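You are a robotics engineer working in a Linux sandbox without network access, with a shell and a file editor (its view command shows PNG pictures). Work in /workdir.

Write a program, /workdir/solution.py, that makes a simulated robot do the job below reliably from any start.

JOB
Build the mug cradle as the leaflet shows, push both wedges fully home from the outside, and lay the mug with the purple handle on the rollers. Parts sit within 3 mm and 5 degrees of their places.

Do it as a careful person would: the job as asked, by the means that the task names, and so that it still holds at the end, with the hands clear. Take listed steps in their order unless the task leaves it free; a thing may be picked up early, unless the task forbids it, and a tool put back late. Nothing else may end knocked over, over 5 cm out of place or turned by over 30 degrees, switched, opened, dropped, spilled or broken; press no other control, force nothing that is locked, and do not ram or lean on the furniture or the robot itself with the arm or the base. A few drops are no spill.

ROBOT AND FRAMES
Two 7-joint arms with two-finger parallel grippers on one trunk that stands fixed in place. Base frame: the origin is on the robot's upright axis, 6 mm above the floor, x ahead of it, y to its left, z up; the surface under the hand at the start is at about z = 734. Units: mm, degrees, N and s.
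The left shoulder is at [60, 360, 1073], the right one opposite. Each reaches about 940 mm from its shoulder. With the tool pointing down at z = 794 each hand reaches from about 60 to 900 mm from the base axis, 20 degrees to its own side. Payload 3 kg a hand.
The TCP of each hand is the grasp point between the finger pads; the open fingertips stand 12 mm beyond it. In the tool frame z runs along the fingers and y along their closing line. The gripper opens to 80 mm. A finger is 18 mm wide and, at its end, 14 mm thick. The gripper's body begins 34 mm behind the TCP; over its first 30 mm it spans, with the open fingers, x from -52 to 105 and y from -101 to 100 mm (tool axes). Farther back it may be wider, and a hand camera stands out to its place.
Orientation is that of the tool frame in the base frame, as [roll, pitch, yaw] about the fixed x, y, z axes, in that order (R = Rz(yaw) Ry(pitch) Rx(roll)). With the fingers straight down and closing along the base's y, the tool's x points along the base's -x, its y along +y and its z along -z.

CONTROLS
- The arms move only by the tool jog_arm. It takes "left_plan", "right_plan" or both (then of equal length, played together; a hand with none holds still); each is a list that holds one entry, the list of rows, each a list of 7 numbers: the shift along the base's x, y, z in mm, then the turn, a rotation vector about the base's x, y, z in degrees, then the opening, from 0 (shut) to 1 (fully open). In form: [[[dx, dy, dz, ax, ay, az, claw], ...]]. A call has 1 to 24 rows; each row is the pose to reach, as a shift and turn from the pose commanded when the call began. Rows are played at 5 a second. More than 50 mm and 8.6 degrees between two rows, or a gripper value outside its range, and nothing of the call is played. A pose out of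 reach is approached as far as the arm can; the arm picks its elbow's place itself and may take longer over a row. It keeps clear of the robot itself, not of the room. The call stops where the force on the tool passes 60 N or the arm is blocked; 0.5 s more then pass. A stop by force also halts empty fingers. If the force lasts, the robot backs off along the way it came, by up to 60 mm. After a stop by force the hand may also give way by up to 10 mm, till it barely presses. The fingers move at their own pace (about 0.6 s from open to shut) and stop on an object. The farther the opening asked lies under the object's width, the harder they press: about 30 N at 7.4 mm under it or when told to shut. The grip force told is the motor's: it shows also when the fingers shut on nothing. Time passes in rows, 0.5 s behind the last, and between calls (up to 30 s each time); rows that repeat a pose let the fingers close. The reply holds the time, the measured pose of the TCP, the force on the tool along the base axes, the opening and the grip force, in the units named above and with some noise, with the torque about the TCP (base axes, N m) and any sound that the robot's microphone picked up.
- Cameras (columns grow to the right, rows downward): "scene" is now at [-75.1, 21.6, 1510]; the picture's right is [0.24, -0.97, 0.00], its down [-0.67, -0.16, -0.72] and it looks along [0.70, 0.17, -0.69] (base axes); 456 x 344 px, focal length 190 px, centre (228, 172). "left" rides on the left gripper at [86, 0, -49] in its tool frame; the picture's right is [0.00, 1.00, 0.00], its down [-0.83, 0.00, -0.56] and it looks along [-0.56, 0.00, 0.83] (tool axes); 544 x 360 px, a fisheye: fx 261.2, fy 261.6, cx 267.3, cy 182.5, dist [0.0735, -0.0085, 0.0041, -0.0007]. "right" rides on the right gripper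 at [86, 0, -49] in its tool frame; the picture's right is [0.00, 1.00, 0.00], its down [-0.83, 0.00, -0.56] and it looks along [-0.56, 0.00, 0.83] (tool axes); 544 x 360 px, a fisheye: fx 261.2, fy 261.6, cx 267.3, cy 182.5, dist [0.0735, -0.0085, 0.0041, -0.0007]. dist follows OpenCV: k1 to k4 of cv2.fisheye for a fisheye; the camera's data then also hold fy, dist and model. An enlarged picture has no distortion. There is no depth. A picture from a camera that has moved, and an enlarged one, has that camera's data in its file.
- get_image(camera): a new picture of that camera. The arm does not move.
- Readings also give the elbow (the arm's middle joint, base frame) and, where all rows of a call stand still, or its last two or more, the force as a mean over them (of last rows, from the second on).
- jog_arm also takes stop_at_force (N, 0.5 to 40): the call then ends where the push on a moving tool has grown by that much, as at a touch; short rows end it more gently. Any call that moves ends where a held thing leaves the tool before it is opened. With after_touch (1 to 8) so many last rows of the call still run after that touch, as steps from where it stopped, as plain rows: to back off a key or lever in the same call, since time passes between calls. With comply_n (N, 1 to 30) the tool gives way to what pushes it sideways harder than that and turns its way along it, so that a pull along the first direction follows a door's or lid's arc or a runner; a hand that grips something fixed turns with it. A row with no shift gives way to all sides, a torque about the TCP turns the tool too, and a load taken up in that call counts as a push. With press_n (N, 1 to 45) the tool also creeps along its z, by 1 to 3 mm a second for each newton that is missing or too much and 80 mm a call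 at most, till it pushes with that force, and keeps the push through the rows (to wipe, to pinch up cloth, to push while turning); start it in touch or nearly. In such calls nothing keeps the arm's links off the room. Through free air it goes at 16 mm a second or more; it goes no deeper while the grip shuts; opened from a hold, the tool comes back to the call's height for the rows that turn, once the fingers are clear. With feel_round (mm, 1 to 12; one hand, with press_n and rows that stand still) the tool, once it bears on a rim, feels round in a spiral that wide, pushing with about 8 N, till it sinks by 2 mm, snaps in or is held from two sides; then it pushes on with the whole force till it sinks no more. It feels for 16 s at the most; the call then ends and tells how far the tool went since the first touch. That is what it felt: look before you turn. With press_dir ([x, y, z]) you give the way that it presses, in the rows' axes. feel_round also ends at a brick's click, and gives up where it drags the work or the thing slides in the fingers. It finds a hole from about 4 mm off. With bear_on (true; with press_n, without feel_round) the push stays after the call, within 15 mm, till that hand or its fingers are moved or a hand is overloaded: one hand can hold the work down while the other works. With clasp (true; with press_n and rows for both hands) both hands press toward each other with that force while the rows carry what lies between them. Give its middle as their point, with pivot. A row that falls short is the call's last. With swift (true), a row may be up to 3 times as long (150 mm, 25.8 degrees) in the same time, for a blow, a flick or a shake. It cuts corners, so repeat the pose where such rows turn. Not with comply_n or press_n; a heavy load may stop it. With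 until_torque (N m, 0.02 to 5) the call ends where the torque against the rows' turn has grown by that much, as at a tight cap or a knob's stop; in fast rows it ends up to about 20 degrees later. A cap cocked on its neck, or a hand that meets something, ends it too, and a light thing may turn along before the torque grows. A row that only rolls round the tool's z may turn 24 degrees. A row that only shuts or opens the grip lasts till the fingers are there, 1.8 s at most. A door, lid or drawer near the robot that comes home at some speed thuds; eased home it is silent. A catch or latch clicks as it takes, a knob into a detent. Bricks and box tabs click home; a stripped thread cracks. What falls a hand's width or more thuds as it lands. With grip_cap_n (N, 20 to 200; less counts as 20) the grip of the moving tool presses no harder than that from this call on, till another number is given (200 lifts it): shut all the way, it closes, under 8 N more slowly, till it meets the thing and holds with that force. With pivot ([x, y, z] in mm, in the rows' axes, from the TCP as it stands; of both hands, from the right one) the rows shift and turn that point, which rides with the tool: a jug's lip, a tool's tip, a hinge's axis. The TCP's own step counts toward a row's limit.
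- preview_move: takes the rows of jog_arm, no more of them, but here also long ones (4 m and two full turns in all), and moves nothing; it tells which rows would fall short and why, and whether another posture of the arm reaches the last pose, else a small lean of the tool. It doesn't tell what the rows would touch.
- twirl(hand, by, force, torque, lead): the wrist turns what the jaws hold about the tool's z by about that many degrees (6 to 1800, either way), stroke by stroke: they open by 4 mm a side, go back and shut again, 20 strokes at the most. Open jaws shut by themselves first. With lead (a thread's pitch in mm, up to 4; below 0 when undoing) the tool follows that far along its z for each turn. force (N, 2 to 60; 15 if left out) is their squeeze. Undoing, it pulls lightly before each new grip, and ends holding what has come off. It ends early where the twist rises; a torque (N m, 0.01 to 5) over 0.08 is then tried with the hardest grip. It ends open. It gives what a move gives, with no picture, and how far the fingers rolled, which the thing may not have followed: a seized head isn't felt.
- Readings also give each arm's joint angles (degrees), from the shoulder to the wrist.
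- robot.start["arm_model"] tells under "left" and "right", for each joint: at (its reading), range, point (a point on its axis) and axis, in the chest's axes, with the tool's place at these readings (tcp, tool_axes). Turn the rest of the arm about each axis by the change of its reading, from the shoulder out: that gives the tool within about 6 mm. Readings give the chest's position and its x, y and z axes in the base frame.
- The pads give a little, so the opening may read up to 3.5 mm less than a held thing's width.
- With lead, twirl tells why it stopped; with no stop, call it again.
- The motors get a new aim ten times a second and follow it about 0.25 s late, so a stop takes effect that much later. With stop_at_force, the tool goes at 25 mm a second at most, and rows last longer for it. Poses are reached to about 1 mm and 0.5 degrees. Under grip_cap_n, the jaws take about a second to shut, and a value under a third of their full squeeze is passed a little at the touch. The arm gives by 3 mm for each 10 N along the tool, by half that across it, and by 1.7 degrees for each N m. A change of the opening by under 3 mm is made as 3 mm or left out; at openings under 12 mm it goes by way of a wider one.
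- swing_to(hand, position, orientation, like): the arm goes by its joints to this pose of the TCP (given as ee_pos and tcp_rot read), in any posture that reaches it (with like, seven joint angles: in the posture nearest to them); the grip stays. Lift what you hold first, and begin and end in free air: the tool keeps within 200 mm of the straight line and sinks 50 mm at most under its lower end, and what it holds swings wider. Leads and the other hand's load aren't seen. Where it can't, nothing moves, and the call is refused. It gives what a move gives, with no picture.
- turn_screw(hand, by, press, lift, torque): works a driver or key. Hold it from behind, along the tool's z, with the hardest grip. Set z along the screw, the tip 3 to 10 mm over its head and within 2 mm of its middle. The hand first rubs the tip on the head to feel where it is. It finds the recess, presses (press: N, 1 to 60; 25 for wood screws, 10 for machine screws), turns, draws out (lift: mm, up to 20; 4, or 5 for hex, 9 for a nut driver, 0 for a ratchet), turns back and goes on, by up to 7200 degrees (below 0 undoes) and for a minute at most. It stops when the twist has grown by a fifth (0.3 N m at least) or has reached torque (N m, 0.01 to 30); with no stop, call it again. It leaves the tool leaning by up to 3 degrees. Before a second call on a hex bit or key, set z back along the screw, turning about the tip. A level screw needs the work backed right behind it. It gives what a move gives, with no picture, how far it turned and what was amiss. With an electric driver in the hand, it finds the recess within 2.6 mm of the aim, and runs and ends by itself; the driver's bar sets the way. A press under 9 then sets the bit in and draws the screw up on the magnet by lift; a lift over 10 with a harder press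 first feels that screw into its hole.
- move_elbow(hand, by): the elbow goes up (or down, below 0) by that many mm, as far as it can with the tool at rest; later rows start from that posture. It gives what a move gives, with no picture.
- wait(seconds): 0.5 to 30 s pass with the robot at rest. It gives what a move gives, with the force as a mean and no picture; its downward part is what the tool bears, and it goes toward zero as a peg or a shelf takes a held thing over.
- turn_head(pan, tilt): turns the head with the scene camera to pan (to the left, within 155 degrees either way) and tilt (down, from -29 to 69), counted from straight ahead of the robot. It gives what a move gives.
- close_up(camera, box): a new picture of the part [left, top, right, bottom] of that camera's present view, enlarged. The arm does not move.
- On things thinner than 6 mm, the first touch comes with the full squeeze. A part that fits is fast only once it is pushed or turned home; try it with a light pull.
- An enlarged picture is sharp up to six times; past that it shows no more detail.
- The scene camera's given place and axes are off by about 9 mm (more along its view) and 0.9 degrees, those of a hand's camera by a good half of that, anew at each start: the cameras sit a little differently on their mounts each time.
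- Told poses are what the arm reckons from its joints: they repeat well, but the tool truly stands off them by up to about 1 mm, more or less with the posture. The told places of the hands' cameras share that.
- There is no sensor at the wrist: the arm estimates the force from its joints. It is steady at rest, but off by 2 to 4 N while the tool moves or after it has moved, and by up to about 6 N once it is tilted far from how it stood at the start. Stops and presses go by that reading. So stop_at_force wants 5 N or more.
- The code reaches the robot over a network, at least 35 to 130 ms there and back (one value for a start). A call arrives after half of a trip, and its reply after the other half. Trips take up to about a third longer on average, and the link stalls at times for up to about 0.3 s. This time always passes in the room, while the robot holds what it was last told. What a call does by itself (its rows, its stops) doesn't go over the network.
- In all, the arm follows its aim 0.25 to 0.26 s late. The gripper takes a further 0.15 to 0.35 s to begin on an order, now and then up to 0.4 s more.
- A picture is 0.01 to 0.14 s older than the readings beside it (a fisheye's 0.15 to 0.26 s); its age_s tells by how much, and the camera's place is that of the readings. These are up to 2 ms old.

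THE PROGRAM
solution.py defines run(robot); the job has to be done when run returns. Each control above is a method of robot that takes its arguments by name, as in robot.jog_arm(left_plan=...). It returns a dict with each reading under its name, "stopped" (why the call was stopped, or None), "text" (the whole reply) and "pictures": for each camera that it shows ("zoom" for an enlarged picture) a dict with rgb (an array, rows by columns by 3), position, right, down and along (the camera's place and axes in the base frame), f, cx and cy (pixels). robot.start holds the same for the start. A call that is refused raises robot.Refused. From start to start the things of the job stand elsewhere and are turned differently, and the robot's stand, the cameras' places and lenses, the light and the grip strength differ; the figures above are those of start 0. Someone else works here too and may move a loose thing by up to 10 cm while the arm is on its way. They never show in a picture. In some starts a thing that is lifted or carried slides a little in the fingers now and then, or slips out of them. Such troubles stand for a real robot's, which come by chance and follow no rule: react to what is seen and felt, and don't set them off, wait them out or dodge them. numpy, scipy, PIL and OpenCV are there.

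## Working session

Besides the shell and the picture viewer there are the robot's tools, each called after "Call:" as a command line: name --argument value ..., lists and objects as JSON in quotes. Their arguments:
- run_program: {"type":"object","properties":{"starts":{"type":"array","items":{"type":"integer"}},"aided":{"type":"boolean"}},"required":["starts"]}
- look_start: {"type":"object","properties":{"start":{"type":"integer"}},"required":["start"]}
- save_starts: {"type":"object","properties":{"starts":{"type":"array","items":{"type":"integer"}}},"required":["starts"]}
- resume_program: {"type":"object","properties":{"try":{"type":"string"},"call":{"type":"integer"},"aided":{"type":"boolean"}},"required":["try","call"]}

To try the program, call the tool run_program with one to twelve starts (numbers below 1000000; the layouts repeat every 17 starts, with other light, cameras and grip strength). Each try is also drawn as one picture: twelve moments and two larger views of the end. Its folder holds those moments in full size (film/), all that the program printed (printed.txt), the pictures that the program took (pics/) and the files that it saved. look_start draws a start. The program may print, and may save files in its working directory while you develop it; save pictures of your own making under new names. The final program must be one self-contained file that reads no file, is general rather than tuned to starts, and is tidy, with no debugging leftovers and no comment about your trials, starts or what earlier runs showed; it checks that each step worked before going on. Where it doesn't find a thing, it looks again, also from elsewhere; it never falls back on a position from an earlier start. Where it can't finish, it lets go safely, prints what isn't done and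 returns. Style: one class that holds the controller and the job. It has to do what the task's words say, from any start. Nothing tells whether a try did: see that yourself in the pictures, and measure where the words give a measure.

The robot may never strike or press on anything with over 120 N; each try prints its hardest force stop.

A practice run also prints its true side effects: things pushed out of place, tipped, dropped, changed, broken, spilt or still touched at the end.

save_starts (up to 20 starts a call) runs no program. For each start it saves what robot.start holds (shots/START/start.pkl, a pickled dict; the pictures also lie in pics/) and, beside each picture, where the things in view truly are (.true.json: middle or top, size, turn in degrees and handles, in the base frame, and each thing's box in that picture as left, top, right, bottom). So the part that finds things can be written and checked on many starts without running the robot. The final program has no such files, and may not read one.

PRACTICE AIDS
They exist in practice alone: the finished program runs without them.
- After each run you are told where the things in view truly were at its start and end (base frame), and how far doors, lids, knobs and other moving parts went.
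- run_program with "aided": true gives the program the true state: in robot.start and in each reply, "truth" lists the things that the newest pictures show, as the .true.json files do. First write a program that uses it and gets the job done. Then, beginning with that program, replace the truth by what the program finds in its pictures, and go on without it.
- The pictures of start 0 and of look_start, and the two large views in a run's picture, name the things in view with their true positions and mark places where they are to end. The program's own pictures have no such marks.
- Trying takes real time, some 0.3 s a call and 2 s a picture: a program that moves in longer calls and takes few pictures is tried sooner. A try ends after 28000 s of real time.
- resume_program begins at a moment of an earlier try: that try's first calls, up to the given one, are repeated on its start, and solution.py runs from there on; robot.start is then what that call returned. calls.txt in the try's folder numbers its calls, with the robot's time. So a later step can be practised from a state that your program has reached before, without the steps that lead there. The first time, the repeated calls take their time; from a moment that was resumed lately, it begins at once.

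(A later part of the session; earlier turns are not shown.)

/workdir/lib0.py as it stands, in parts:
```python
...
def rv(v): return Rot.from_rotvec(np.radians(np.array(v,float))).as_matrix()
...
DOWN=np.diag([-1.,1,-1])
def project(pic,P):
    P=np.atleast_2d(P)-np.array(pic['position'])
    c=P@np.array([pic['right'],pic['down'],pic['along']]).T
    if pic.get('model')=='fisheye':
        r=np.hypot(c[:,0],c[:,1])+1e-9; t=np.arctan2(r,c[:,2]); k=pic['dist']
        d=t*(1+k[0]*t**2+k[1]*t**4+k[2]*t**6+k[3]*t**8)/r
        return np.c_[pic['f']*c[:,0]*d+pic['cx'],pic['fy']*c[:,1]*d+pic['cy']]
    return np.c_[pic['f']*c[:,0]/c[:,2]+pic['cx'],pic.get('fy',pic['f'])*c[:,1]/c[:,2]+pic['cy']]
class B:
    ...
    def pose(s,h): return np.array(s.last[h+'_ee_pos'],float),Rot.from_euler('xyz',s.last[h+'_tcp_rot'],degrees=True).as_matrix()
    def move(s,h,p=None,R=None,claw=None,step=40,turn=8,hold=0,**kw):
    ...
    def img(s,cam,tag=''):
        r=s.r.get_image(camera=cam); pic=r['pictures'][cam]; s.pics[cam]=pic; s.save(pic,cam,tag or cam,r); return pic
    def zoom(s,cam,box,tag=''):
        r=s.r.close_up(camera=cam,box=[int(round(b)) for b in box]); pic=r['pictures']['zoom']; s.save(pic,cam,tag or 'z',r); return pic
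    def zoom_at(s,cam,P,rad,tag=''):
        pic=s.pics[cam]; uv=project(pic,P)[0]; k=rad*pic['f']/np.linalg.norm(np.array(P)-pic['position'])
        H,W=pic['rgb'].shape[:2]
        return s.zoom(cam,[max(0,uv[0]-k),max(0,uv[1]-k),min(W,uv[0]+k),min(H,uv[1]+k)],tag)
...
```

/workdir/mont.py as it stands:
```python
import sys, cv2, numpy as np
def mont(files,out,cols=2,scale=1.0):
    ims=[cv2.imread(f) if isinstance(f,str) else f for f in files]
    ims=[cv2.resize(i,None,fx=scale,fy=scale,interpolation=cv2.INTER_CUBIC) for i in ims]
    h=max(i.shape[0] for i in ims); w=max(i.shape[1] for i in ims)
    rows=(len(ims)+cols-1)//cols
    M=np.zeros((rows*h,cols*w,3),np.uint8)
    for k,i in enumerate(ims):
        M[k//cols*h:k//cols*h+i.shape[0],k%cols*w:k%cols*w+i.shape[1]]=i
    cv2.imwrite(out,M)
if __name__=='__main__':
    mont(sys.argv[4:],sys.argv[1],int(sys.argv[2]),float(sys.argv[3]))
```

View /workdir/pics/m.png

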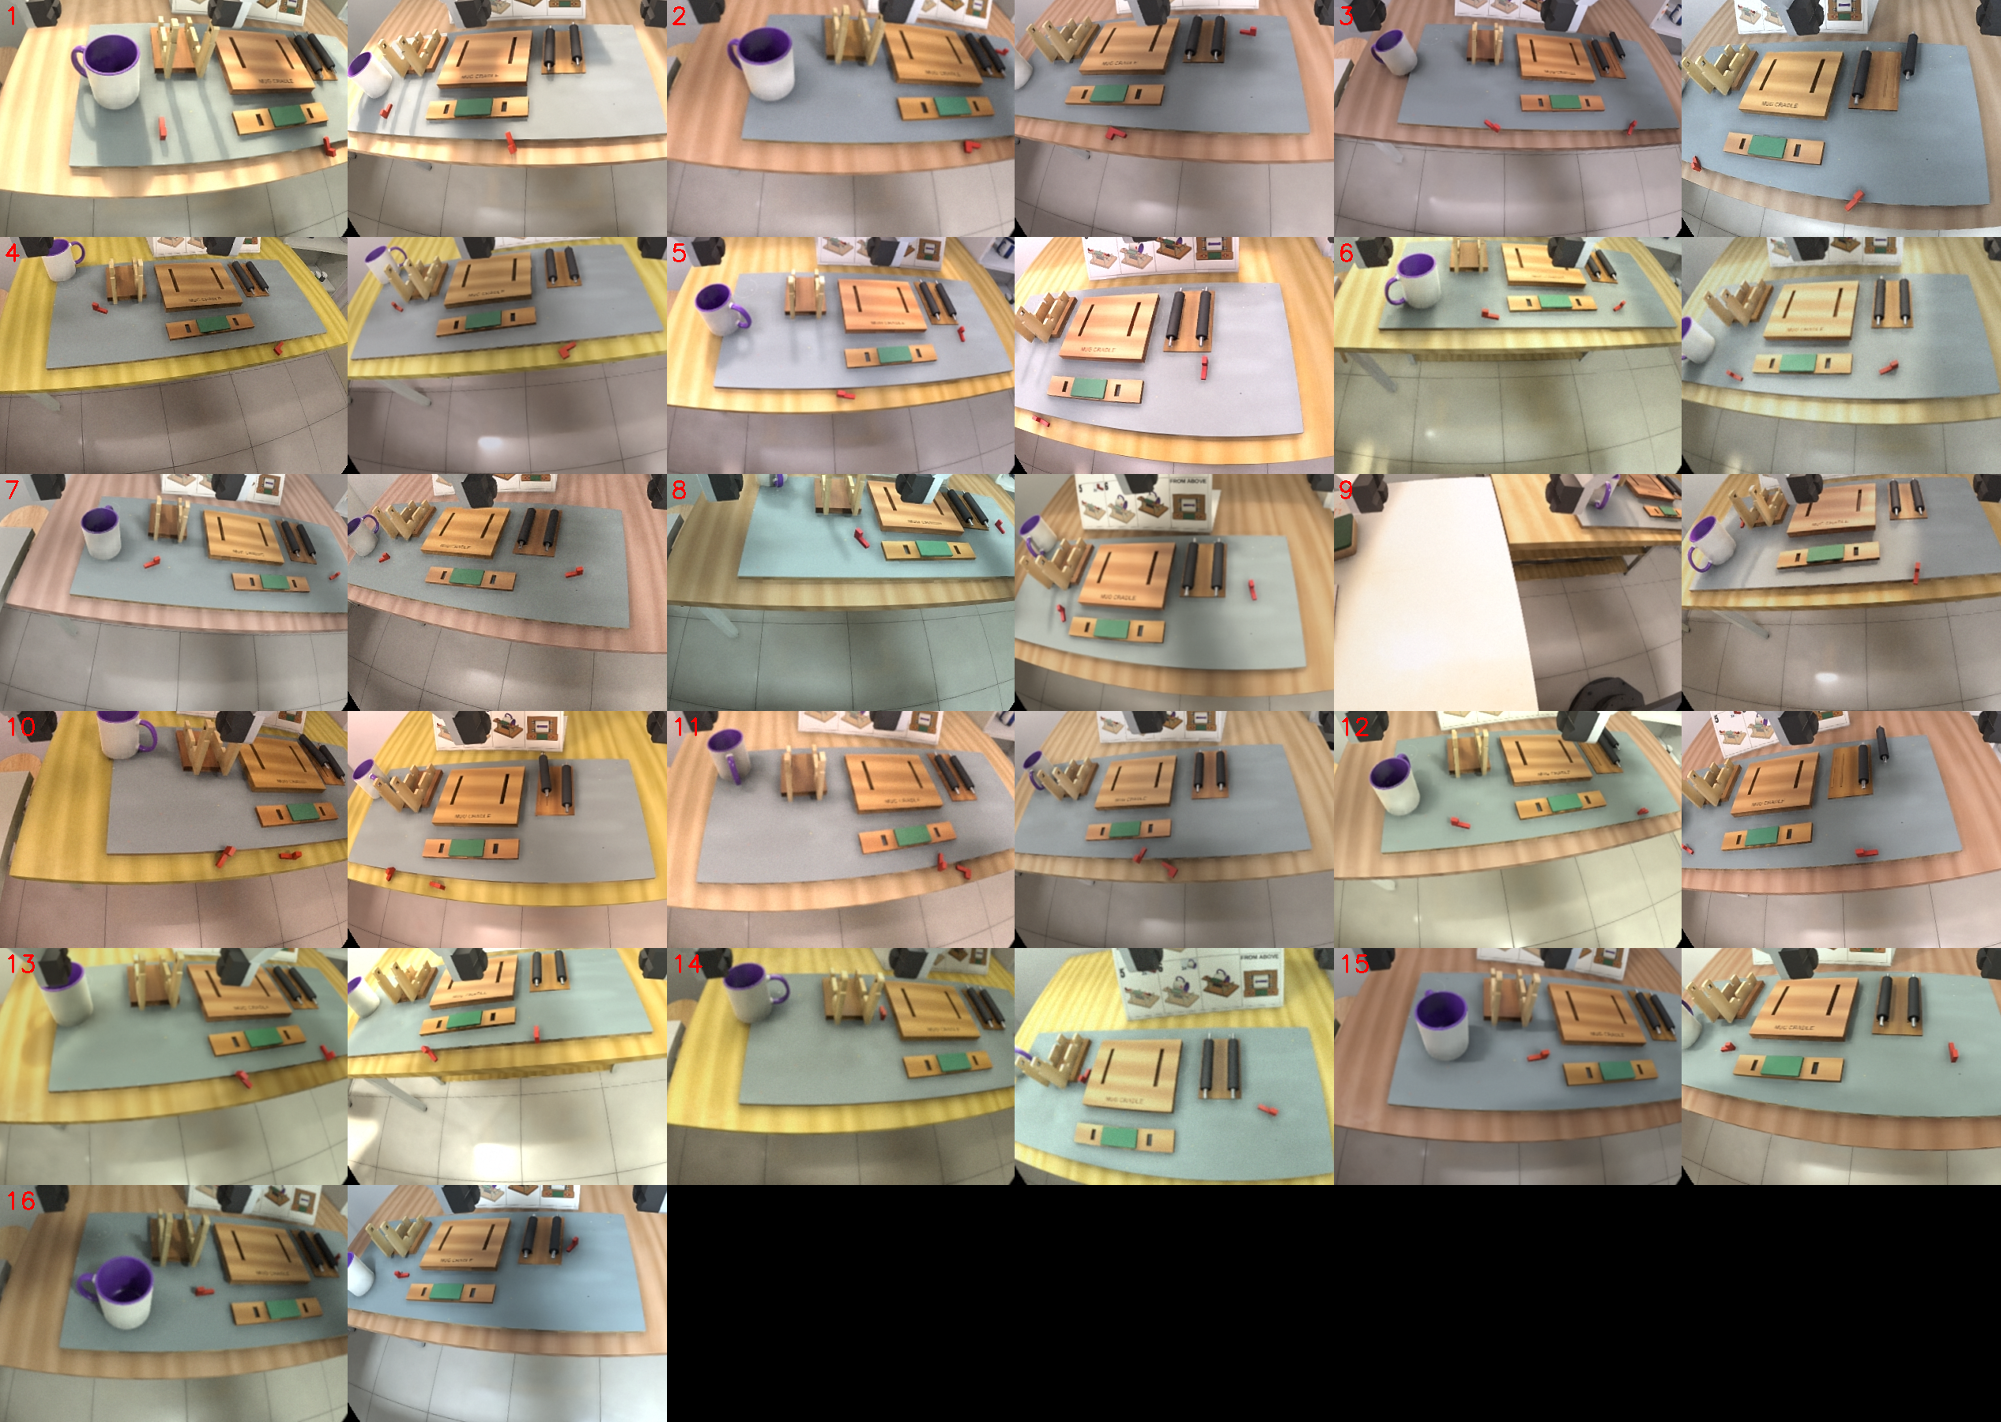

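Call:
save_starts --starts '[17,18,19,20,21,22,23,24,25,26,27,28,29,30,31,32,33,34,35,37]'

```text
shots/17: start.pkl, pics/000_scene.true.json, pics/000_right.true.json, pics/000_left.true.json
shots/18: start.pkl, pics/000_scene.true.json, pics/000_right.true.json, pics/000_left.true.json
shots/19: start.pkl, pics/000_scene.true.json, pics/000_right.true.json, pics/000_left.true.json
shots/20: start.pkl, pics/000_scene.true.json, pics/000_right.true.json, pics/000_left.true.json
shots/21: start.pkl, pics/000_scene.true.json, pics/000_right.true.json, pics/000_left.true.json
shots/22: start.pkl, pics/000_scene.true.json, pics/000_right.true.json, pics/000_left.true.json
shots/23: start.pkl, pics/000_scene.true.json, pics/000_right.true.json, pics/000_left.true.json
shots/24: start.pkl, pics/000_scene.true.json, pics/000_right.true.json, pics/000_left.true.json
shots/25: start.pkl, pics/000_scene.true.json, pics/000_right.true.json, pics/000_left.true.json
shots/26: start.pkl, pics/000_scene.true.json, pics/000_right.true.json, pics/000_left.true.json
shots/27: start.pkl, pics/000_scene.true.json, pics/000_right.true.json, pics/000_left.true.json
shots/28: start.pkl, pics/000_scene.true.json, pics/000_right.true.json, pics/000_left.true.json
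shots/29: start.pkl, pics/000_scene.true.json, pics/000_right.true.json, pics/000_left.true.json
shots/30: start.pkl, pics/000_scene.true.json, pics/000_right.true.json, pics/000_left.true.json
shots/31: start.pkl, pics/000_scene.true.json, pics/000_right.true.json, pics/000_left.true.json
shots/32: start.pkl, pics/000_scene.true.json, pics/000_right.true.json, pics/000_left.true.json
shots/33: start.pkl, pics/000_scene.true.json, pics/000_right.true.json, pics/000_left.true.json
shots/34: start.pkl, pics/000_scene.true.json, pics/000_right.true.json, pics/000_left.true.json
shots/35: start.pkl, pics/000_scene.true.json, pics/000_right.true.json, pics/000_left.true.json
shots/37: start.pkl, pics/000_scene.true.json, pics/000_right.true.json, pics/000_left.true.json
```

```bash
cd /workdir; cat > tr2.py <<'E'
import json,glob,pickle,os,sys
ss=sorted([int(x) for x in os.listdir('shots')],key=lambda s:(s%17,s))
if len(sys.argv)>1: ss=[s for s in ss if s>=int(sys.argv[1])]
for s in ss:
    d={}
    for f in sorted(glob.glob(f'shots/{s}/pics/*.true.json')):
        for t in json.load(open(f))['things']:
            d[(t['name'],tuple(t['centre']))]=t
    o=f'{s%17:2d} {s:3d} '
    for k in sorted(d):
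        t=d[k]
        for n in('base','mug w','wedge','rubber'):
            if n in t['name']: o+=' %s(%d,%d,%d y%d t%d)'%(n[0].upper(),*t['centre'],t['yaw'],t['tilt'])+('s%d'%t['size'][0] if n=='base' else '')
    print(o)
E
python3 tr2.py
```

```text
 0   0  M(668,436,793 y4 t0) B(756,75,756 y-86 t0)s205 W(598,203,756 y-76 t0) W(627,324,756 y-119 t0) R(788,-86,762 y4 t0) R(792,-138,762 y4 t0)
 0  17  M(668,436,793 y4 t0) B(756,75,756 y-86 t0)s205 W(598,203,756 y-76 t0) W(627,324,756 y-119 t0) R(788,-86,762 y4 t0) R(792,-138,762 y4 t0)
 0  34  M(668,436,793 y4 t0) B(756,75,756 y-86 t0)s205 W(598,203,756 y-76 t0) W(627,324,756 y-118 t0) R(789,-86,762 y4 t0) R(792,-137,762 y4 t0)
 1   1  M(699,390,793 y-115 t0) B(765,65,755 y-88 t0)s207 W(562,-24,752 y-157 t31) W(617,295,756 y179 t0) R(792,-83,761 y2 t3) R(807,-143,761 y-177 t31)
 1  18  M(699,390,793 y-115 t0) B(765,65,755 y-88 t0)s207 W(562,-24,752 y-158 t30) W(617,295,756 y179 t0) R(792,-83,761 y2 t3) R(807,-143,761 y-178 t28)
 1  35  M(699,390,793 y-115 t0) B(765,65,755 y-88 t0)s207 W(562,-24,752 y-157 t31) W(617,295,756 y179 t0) R(792,-83,761 y2 t3) R(807,-143,761 y-177 t31)
 2   2  M(710,300,803 y-114 t0) B(779,-58,765 y-92 t0)s209 W(565,-85,747 y74 t90) W(816,-330,765 y-105 t0) R(794,-263,771 y-2 t0) R(796,-210,771 y-2 t0)
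 2  19  M(711,299,803 y-114 t0) B(779,-59,765 y-92 t0)s209 W(567,-82,747 y81 t90) W(815,-330,765 y-105 t0) R(794,-264,771 y-2 t0) R(795,-210,771 y-2 t0)
 3   3  M(750,431,794 y-100 t12) B(766,6,769 y-93 t0)s196 W(551,-152,769 y-41 t0) W(571,185,769 y-131 t0) R(781,-144,775 y-3 t1) R(838,-240,771 y-7 t0)
 3  20  M(751,434,794 y-101 t12) B(766,6,769 y-93 t0)s196 W(551,-152,769 y-41 t0) W(571,185,769 y-131 t0) R(781,-144,775 y-3 t1) R(838,-240,771 y-7 t0)
 3  37  M(750,424,794 y-100 t14) B(766,6,769 y-93 t0)s196 W(551,-152,769 y-41 t0) W(571,185,769 y-131 t0) R(781,-144,775 y-3 t1) R(838,-240,771 y-7 t0)
 4   4  M(848,489,795 y127 t0) W(579,-75,739 y121 t90) W(689,375,757 y67 t0) R(814,-32,763 y7 t0) R(820,-84,763 y7 t0)
 4  21  M(848,488,795 y127 t0) B(775,122,757 y-83 t0)s210 W(580,-72,739 y124 t90) W(689,375,757 y67 t0) R(814,-32,763 y7 t0) R(820,-84,763 y7 t0)
 5   5  M(692,341,794 y71 t0) B(748,-11,758 y-89 t0)s198 W(534,97,747 y80 t0) W(662,-222,759 y-3 t0) R(771,-158,764 y1 t2) R(772,-214,764 y1 t2)
 5  22  M(692,341,794 y71 t0) B(748,-11,758 y-89 t0)s198 W(534,97,747 y80 t0) W(662,-222,759 y-3 t0) R(771,-158,764 y1 t2) R(772,-214,764 y1 t2)
 6   6  M(678,382,788 y-57 t0) B(804,69,751 y-89 t0)s203 W(629,216,752 y77 t0) W(663,-112,752 y-63 t0) R(827,-143,758 y1 t0) R(827,-88,758 y1 t0)
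 6  23  M(679,381,788 y-57 t0) B(804,68,751 y-89 t0)s203 W(629,216,752 y77 t0) W(663,-112,752 y-63 t0) R(827,-143,758 y1 t0) R(827,-88,758 y1 t0)
 7   7  M(792,341,788 y169 t0) W(682,-278,752 y-76 t0) W(723,236,752 y-67 t0) R(806,-226,757 y-6 t4) R(812,-167,757 y-6 t4)
 7  24  M(792,341,788 y169 t0) W(682,-278,752 y-76 t0) W(723,235,752 y-67 t0) R(806,-227,757 y-6 t4) R(812,-167,757 y-6 t4)
 8   8  M(848,310,794 y24 t0) B(755,-31,756 y-91 t0)s210 W(646,122,757 y31 t0) W(714,-313,757 y12 t0) R(774,-241,762 y-1 t2) R(774,-181,762 y-1 t2)
 8  25  M(849,309,794 y24 t0) B(755,-31,756 y-91 t0)s210 W(646,122,757 y31 t0) W(714,-313,757 y12 t0) R(773,-241,762 y-1 t2) R(774,-181,762 y-1 t2)
 9   9  M(637,371,794 y-15 t0) B(779,85,757 y-86 t0)s201 W(591,-103,758 y-9 t0) W(757,353,758 y17 t0) R(812,-62,763 y4 t0) R(816,-116,763 y4 t0)
 9  26  M(637,371,794 y-15 t0) W(591,-103,758 y-9 t0) W(757,353,758 y17 t0) R(812,-62,763 y4 t0) R(816,-116,763 y4 t0)
10  10  M(846,378,806 y68 t0) B(816,27,768 y-89 t0)s208 W(597,88,757 y-99 t0) W(601,221,763 y-37 t27) R(840,-182,774 y1 t0) R(878,-128,775 y-172 t23)
10  27  M(846,378,806 y68 t0) B(816,27,768 y-89 t0)s208 W(597,88,757 y-99 t0) W(601,221,763 y-37 t27) R(840,-182,774 y1 t0) R(878,-127,775 y-172 t23)
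11  11  M(798,395,804 y24 t0) B(776,47,768 y-86 t0)s195 W(564,-68,752 y-114 t90) W(587,-10,769 y161 t0) R(807,-112,774 y4 t0) R(810,-165,774 y4 t0)
11  28  M(798,395,804 y24 t0) B(776,47,768 y-86 t0)s195 W(577,-77,765 y-139 t30) W(587,-10,769 y161 t0) R(807,-112,774 y4 t0) R(810,-165,774 y4 t0)
12  12  M(690,419,804 y176 t0) B(795,95,768 y-83 t0)s198 W(613,294,769 y76 t0) W(638,-135,769 y99 t0) R(841,-110,774 y7 t4) R(917,-147,770 y-171 t0)
12  29  M(690,419,804 y176 t0) W(613,294,769 y76 t0) W(638,-135,769 y99 t0) R(841,-110,774 y7 t4) R(917,-147,770 y-171 t0)
13  13  M(782,505,801 y-133 t0) B(830,134,763 y-85 t0)s208 W(617,182,758 y50 t27) W(664,-38,764 y-171 t0) R(866,-21,769 y5 t3) R(872,-79,769 y5 t3)
13  30  M(782,504,801 y-133 t0) B(830,133,763 y-85 t0)s208 W(617,182,758 y50 t27) W(664,-39,764 y-171 t0) R(866,-21,769 y5 t3) R(871,-79,769 y5 t3)
14  14  M(754,408,793 y99 t0) B(747,30,756 y-90 t0)s204 W(675,-250,757 y-119 t0) W(737,156,757 y170 t0) R(769,-186,762 y0 t0) R(769,-134,762 y0 t0)
14  31  M(754,408,793 y99 t0) B(747,30,756 y-90 t0)s204 W(675,-250,757 y-119 t0) W(737,156,757 y170 t0) R(769,-186,762 y0 t0) R(769,-134,762 y0 t0)
15  15  M(720,341,799 y-153 t0) B(769,23,764 y-92 t0)s195 W(669,-252,764 y-179 t0) W(670,176,764 y-81 t0) R(782,-192,770 y-2 t1) R(784,-137,770 y-2 t1)
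15  32  M(720,341,799 y-153 t0) B(769,23,764 y-92 t0)s195 W(669,-252,764 y-179 t0) W(670,176,764 y-81 t0) R(782,-192,770 y-2 t1) R(784,-137,770 y-2 t1)
16  16  M(706,318,801 y-103 t0) B(824,3,765 y-91 t0)s201 W(729,158,766 y97 t0) W(814,-257,766 y-36 t0) R(841,-218,771 y-1 t4) R(842,-158,771 y-1 t4)
16  33  M(706,318,801 y-103 t0) B(824,3,765 y-91 t0)s201 W(729,158,766 y97 t0) W(814,-257,766 y-36 t0) R(841,-218,771 y-1 t4) R(842,-158,771 y-1 t4)
```

```bash
cd /workdir; cat >> lib0.py <<'E'
    def look(s,h,T,dist,yaw,tilt,phi=25,roll=0):
        R=rv([0,0,yaw])@rv([0,-tilt,0])@rv([roll,0,0])@DOWN
        q=np.array([86,0,-49.])+dist*np.array([-np.sin(np.radians(phi)),0,np.cos(np.radians(phi))])
        p=np.array(T)-R@q
        ok=s.move(h,p,R,hold=2); print('look',h,p,ok)
        base=s.r.start['pictures'][h]; p1,R1=s.pose(h)
        s.pics[h]=dict(base,position=p1+R1@[86,0,-49.],right=R1@[0,1,0],down=R1@[-.827,0,-.562],along=R1@[-.562,0,.827])
E
cat > solution.py <<'E'
import sys; sys.path.insert(0,'/workdir')
from lib0 import *
def run(robot):
    b=B(robot); b.img('scene')
    base=[756,75,765]; ch=[759,274,810]; hr=[621,66,753]; w=[627,324,756]; mug=[668,436,793]; ro=[790,-112,762]
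    for h in('left','right'):
        b.zoom(h,[70,240,190,360],'fing'); b.zoom(h,[345,240,465,360],'fing')
    b.move('left',[500,330,1000],DOWN); b.zoom_at('scene',[500,330,1060],150,'hand')
    b.move('left',[500,330,1000],rv([0,0,-60])@DOWN); b.zoom_at('scene',[500,330,1060],150,'hand')
    b.move('right',[560,-50,1000],rv([0,0,90])@rv([0,-70,0])@DOWN); b.img('right'); b.zoom_at('right',[500,330,1060],150,'hand')
    b.move('left',[560,330,920],DOWN);b.zoom_at('right',[540,330,990],120,'hand')
    b.move('left',[560,330,920],rv([0,0,-90])@DOWN);b.zoom_at('right',[560,330,990],120,'hand')
    b.move('left',[560,400,1020],DOWN)
    for a in [(base,300,20,10,25,0),(base,280,80,15,25,-10),(base,260,45,0,10,0),(base,300,-20,10,35,20)]:
        b.look('right',*a); b.zoom_at('right',a[0],135,'base')
    b.look('right',ch,260,70,35,25); b.zoom_at('right',ch,100,'cheek')
    for a in [(ro,250,0,0,15,0),(ro,220,80,15,25,-10)]:
        b.look('right',*a); b.zoom_at('right',a[0],90,'roller')
    for a in [(hr,250,0,-10,10,0),(hr,240,0,15,35,0)]:
        b.look('right',*a); b.zoom_at('right',a[0],115,'rest')
    b.move('right',[500,-300,1020],DOWN)
    for a in [(base,300,0,10,25,0),(base,320,-70,15,25,10),(base,280,-30,0,10,0),(base,320,30,10,35,-20)]:
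        b.look('left',*a); b.zoom_at('left',a[0],135,'base')
    for a in [(ch,260,0,0,20,0),(ch,280,-60,20,25,0),(ch,280,70,20,25,0)]:
        b.look('left',*a); b.zoom_at('left',a[0],100,'cheek')
    for a in [(mug,260,90,30,25,0),(mug,260,0,-10,10,0),(mug,260,-40,20,25,0)]:
        b.look('left',*a); b.zoom_at('left',a[0],85,'mug')
    for a in [(w,220,-29,20,30,0),(w,240,0,-10,10,0),(w,220,40,20,25,0)]:
        b.look('left',*a); b.zoom_at('left',a[0],35,'wedge')
    b.move('left',[560,400,1020],DOWN)
    for h in('left','right'):
        b.move(h,claw=0,hold=5); b.zoom(h,[207,240,327,360],'fing')
        b.move(h,claw=0.4,hold=5); b.zoom(h,[177,230,357,360],'fing')
    b.zoom_at('scene',base,200,'base'); b.zoom_at('scene',ch,200,'cheek')
E
```

```text
(no output)
```

Call:
run_program --starts '[0]' --aided true

```text
start 0: the program ran to its end; ended at 91 s after 73 calls; force stops 0; side effects: none; picture: runs/006_start0/film.png
truly, at the start (base frame, mm): cradle cheek middle [757.0, 303.0, 810.0], turned -86.0 degrees; rubber roller middle [788.0, -86.0, 762.0], turned 4.0 degrees; locking wedge middle [627.0, 324.0, 756.0], turned -119.0 degrees; cradle cheek middle [761.0, 245.0, 810.0], turned -86.0 degrees; rubber roller middle [792.0, -138.0, 762.0], turned 4.0 degrees; locking wedge middle [598.0, 203.0, 756.0], turned -76.0 degrees; hand rest middle [621.0, 66.0, 753.0], turned -84.0 degrees; blank mug with a purple handle middle [668.0, 436.0, 793.0], turned 4.0 degrees; slotted block middle [773.0, 275.0, 754.0], turned -86.0 degrees; roller rest middle [790.0, -112.0, 750.0], turned -86.0 degrees; cradle base middle [756.0, 75.0, 756.0], turned -86.0 degrees; cradle parts board middle [720.0, 72.0, 740.0], turned -86.0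 degrees
truly, at the end (base frame, mm): cradle cheek middle [757.0, 303.0, 810.0], turned -86.0 degrees; rubber roller middle [788.0, -86.0, 762.0], turned 4.0 degrees; locking wedge middle [627.0, 324.0, 756.0], turned -119.0 degrees; cradle cheek middle [761.0, 245.0, 810.0], turned -86.0 degrees; rubber roller middle [792.0, -138.0, 762.0], turned 4.0 degrees; locking wedge middle [598.0, 203.0, 756.0], turned -76.0 degrees; hand rest middle [621.0, 66.0, 753.0], turned -84.0 degrees; blank mug with a purple handle middle [668.0, 436.0, 793.0], turned 4.0 degrees; slotted block middle [773.0, 275.0, 754.0], turned -86.0 degrees; roller rest middle [790.0, -112.0, 750.0], turned -86.0 degrees
look right [681.89  48.02 977.42] True
look right [706.5   -0.98 951.42] True
   ! {'right hand out of reach, approached as far as the arm can': 'row 4 (row 4: the arm is stretched; short by 16.0 mm and 4.0 degrees)'}
look right [784.89 103.89 972.05] False
look right [623.16  51.74 932.13] True
look right [715.7  155.02 949.19] True
look right [ 811.3  -112.    954.48] True
look right [ 756.46 -151.85  903.25] True
look right [697.18  66.   939.81] True
look right [532.9  66.  882.2] True
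look left [677.13  75.   977.42] True
look left [679.39 163.11 981.53] True
look left [788.37  56.31 991.75] True
look left [606.24  72.71 945.29] True
look left [ 756.07  274.   1005.32] True
look left [708.79 360.96 991.36] True
look left [724.66 179.64 991.36] True
look left [668.   322.   942.69] True
look left [744.18 436.   989.81] True
look left [601.91 491.46 960.22] True
look left [564.94 358.4  880.78] True
look left [703.18 324.   932.81] True
look left [582.58 286.72 894.93] True
```

```bash
cd /workdir; python3 - <<'E'
from mont import *
import glob,os
fs=sorted(glob.glob('runs/006_start0/v*.png'))
def L(f,flip=True):
    i=cv2.imread(f)
    if i.shape[1]==544: i=i[::-1,::-1].copy()
    cv2.putText(i,os.path.basename(f)[1:4],(5,40),0,1.4,(0,0,255),3); return i
mont([L(f) for f in fs if 'hand' in f],'pics/m.png',3,1.0)
mont([L(f) for f in fs[1:] if 'hand' not in f],'pics/m2.png',8,0.45)
E
```

```text
(no output)
```

View /workdir/pics/m.png

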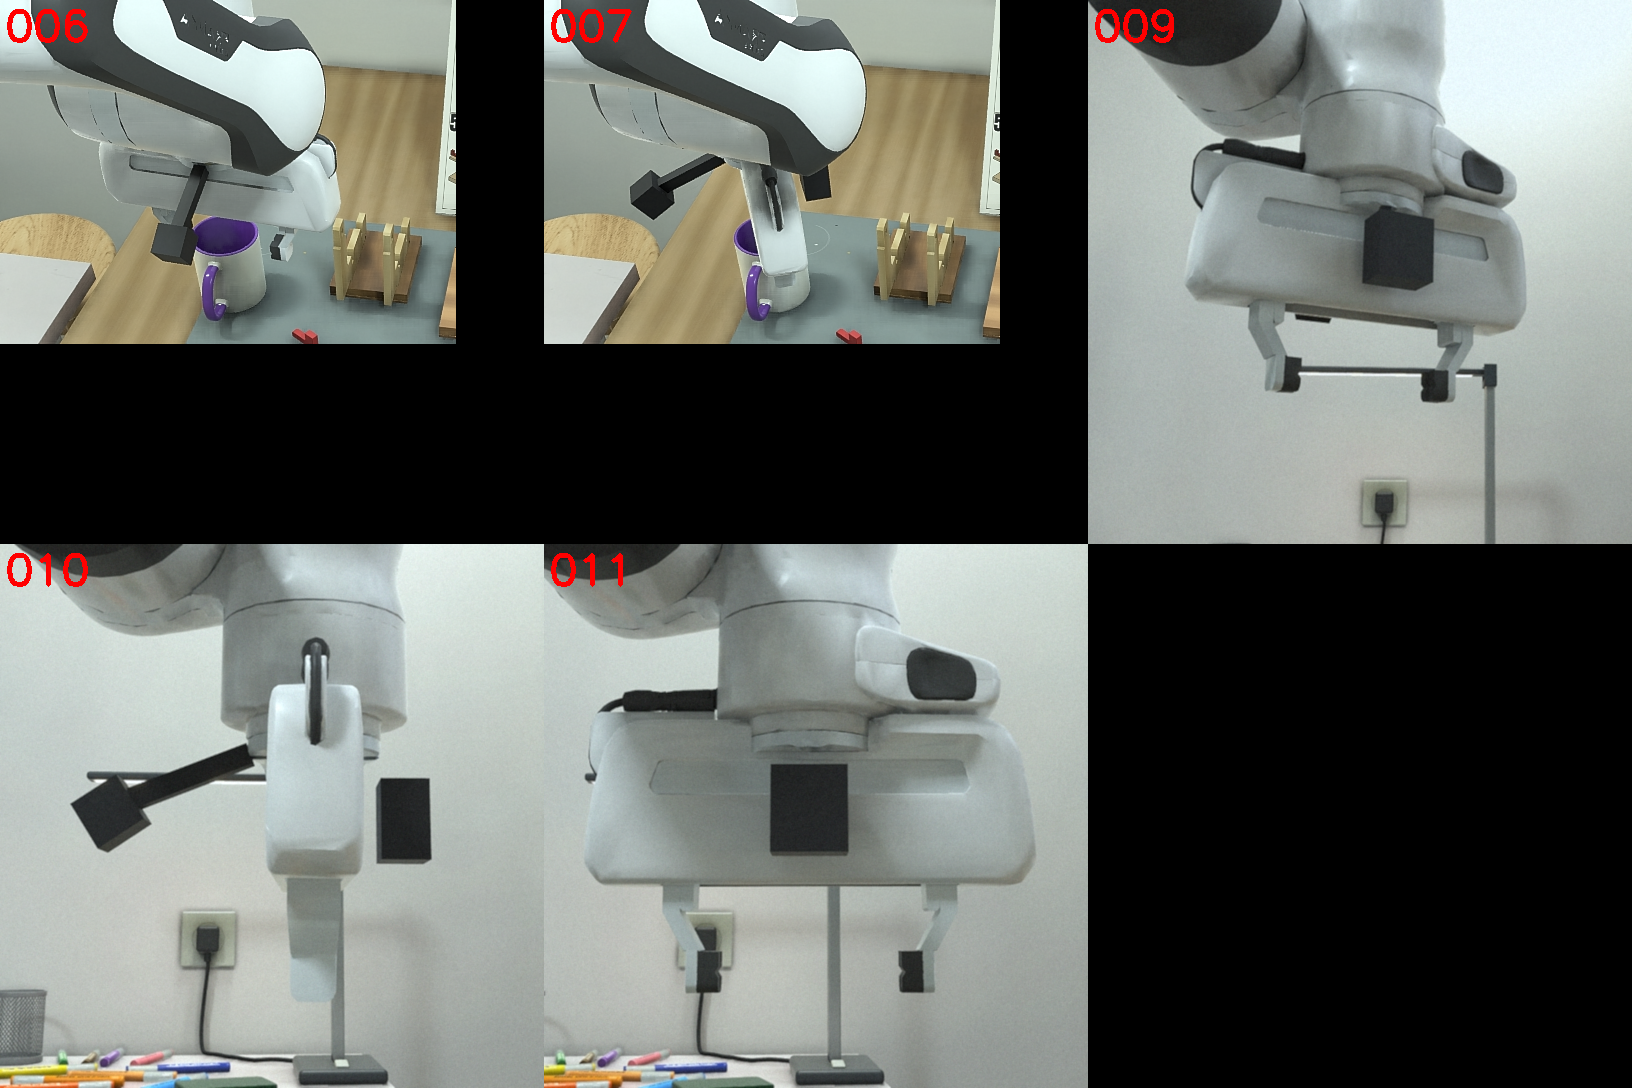

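View /workdir/pics/m2.png

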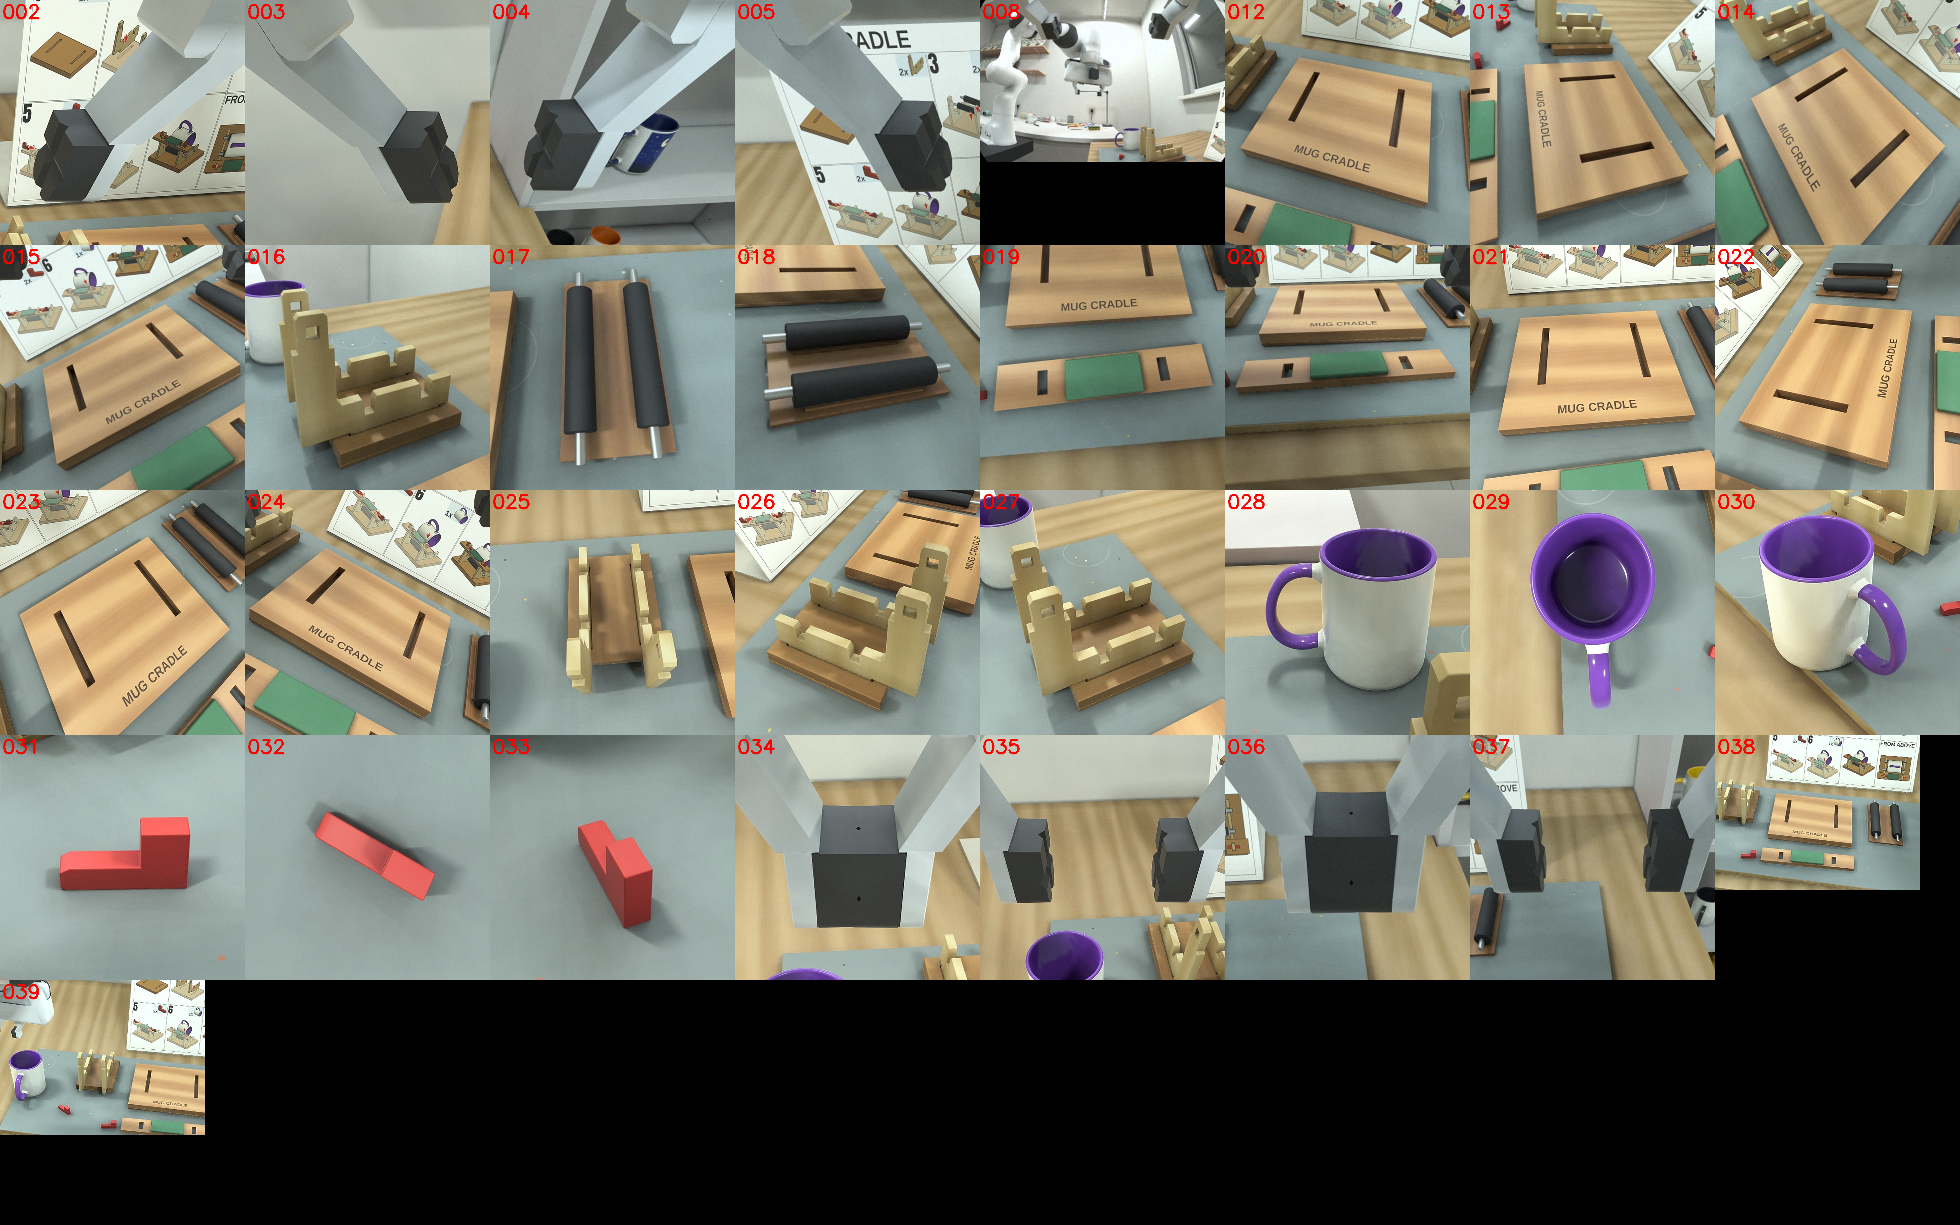

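```bash
cd /workdir; cat > ba0.py <<'E'
# feature based hand-eye estimate for the model-building data set
from lib0 import *
import glob
from scipy.optimize import least_squares
fs=sorted(glob.glob('runs/006_start0/v*.pkl'))+sorted(glob.glob('runs/004_start0/v*.pkl'))
V=[pickle.load(open(f,'rb')) for f in fs]
def T_(p,R): T=np.eye(4); T[:3,:3]=R; T[:3,3]=p; return T
def ortho(v,T,xr,yr,res):
    xs=np.arange(xr[0],xr[1],res); ys=np.arange(yr[1],yr[0],-res)
    X,Y=np.meshgrid(xs,ys); P=np.c_[X.ravel(),Y.ravel(),0*X.ravel()]@T[:3,:3].T+T[:3,3]
    uv=project(v,P).reshape(*X.shape,2).astype(np.float32)
    return cv2.remap(v['rgb'],uv[...,0]-.5,uv[...,1]-.5,cv2.INTER_CUBIC)[:,:,::-1].copy()
def grid(im,xr,yr,res,st=10):
    o=im.copy()
    for x in range(int(np.ceil(xr[0]/st))*st,xr[1],st):
        u=int(round((x-xr[0])/res)); cv2.line(o,(u,0),(u,im.shape[0]),(255,255,0),1); cv2.putText(im,str(x),(u-10,12),0,.35,(0,0,255),1); cv2.putText(o,str(x),(u-10,12),0,.35,(0,0,255),1)
    for y in range(int(np.ceil(yr[0]/st))*st,yr[1],st):
        u=int(round((yr[1]-y)/res)); cv2.line(o,(0,u),(im.shape[1],u),(255,255,0),1); cv2.putText(im,str(y),(0,u+4),0,.35,(0,0,255),1); cv2.putText(o,str(y),(0,u+4),0,.35,(0,0,255),1)
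    return cv2.addWeighted(im,.75,o,.25,0)
def G(v,T,xr,yr,res,st=10): return grid(ortho(v,T,xr,yr,res),xr,yr,res,st)
def v6(n): return V[n-1]
def v4(n): return V[39+n-1]
XZ=np.array([[1,0,0],[0,0,-1],[0,1,0.]])
if __name__=='__main__':
    from mont import mont
    R4=rv([0,0,4])
    ims=[G(v6(21),T_([756,75,765],R4),(-95,95),(-115,115),.35),
      G(v4(11),T_(np.array([761,245,750])+R4@[0,-4.5,0],R4@XZ),(-85,85),(-10,135),.22),
      G(v6(19),T_([621,66,756],rv([0,0,-84])),(-120,120),(-40,40),.31),
      G(v6(17),T_([788,-86,762],R4),(-85,85),(-70,30),.22),
      G(v6(28),T_([668,436,746],R4@XZ),(-75,75),(-10,115),.2),
      G(v6(31),T_(np.array([627,324,746])+rv([0,0,-119])@[0,-4,0],rv([0,0,-119])@XZ),(-28,28),(-8,30),.075,5)]
    mont(ims,'pics/m.png',3,.88)
E
python3 ba0.py
```

```text
(no output)
```

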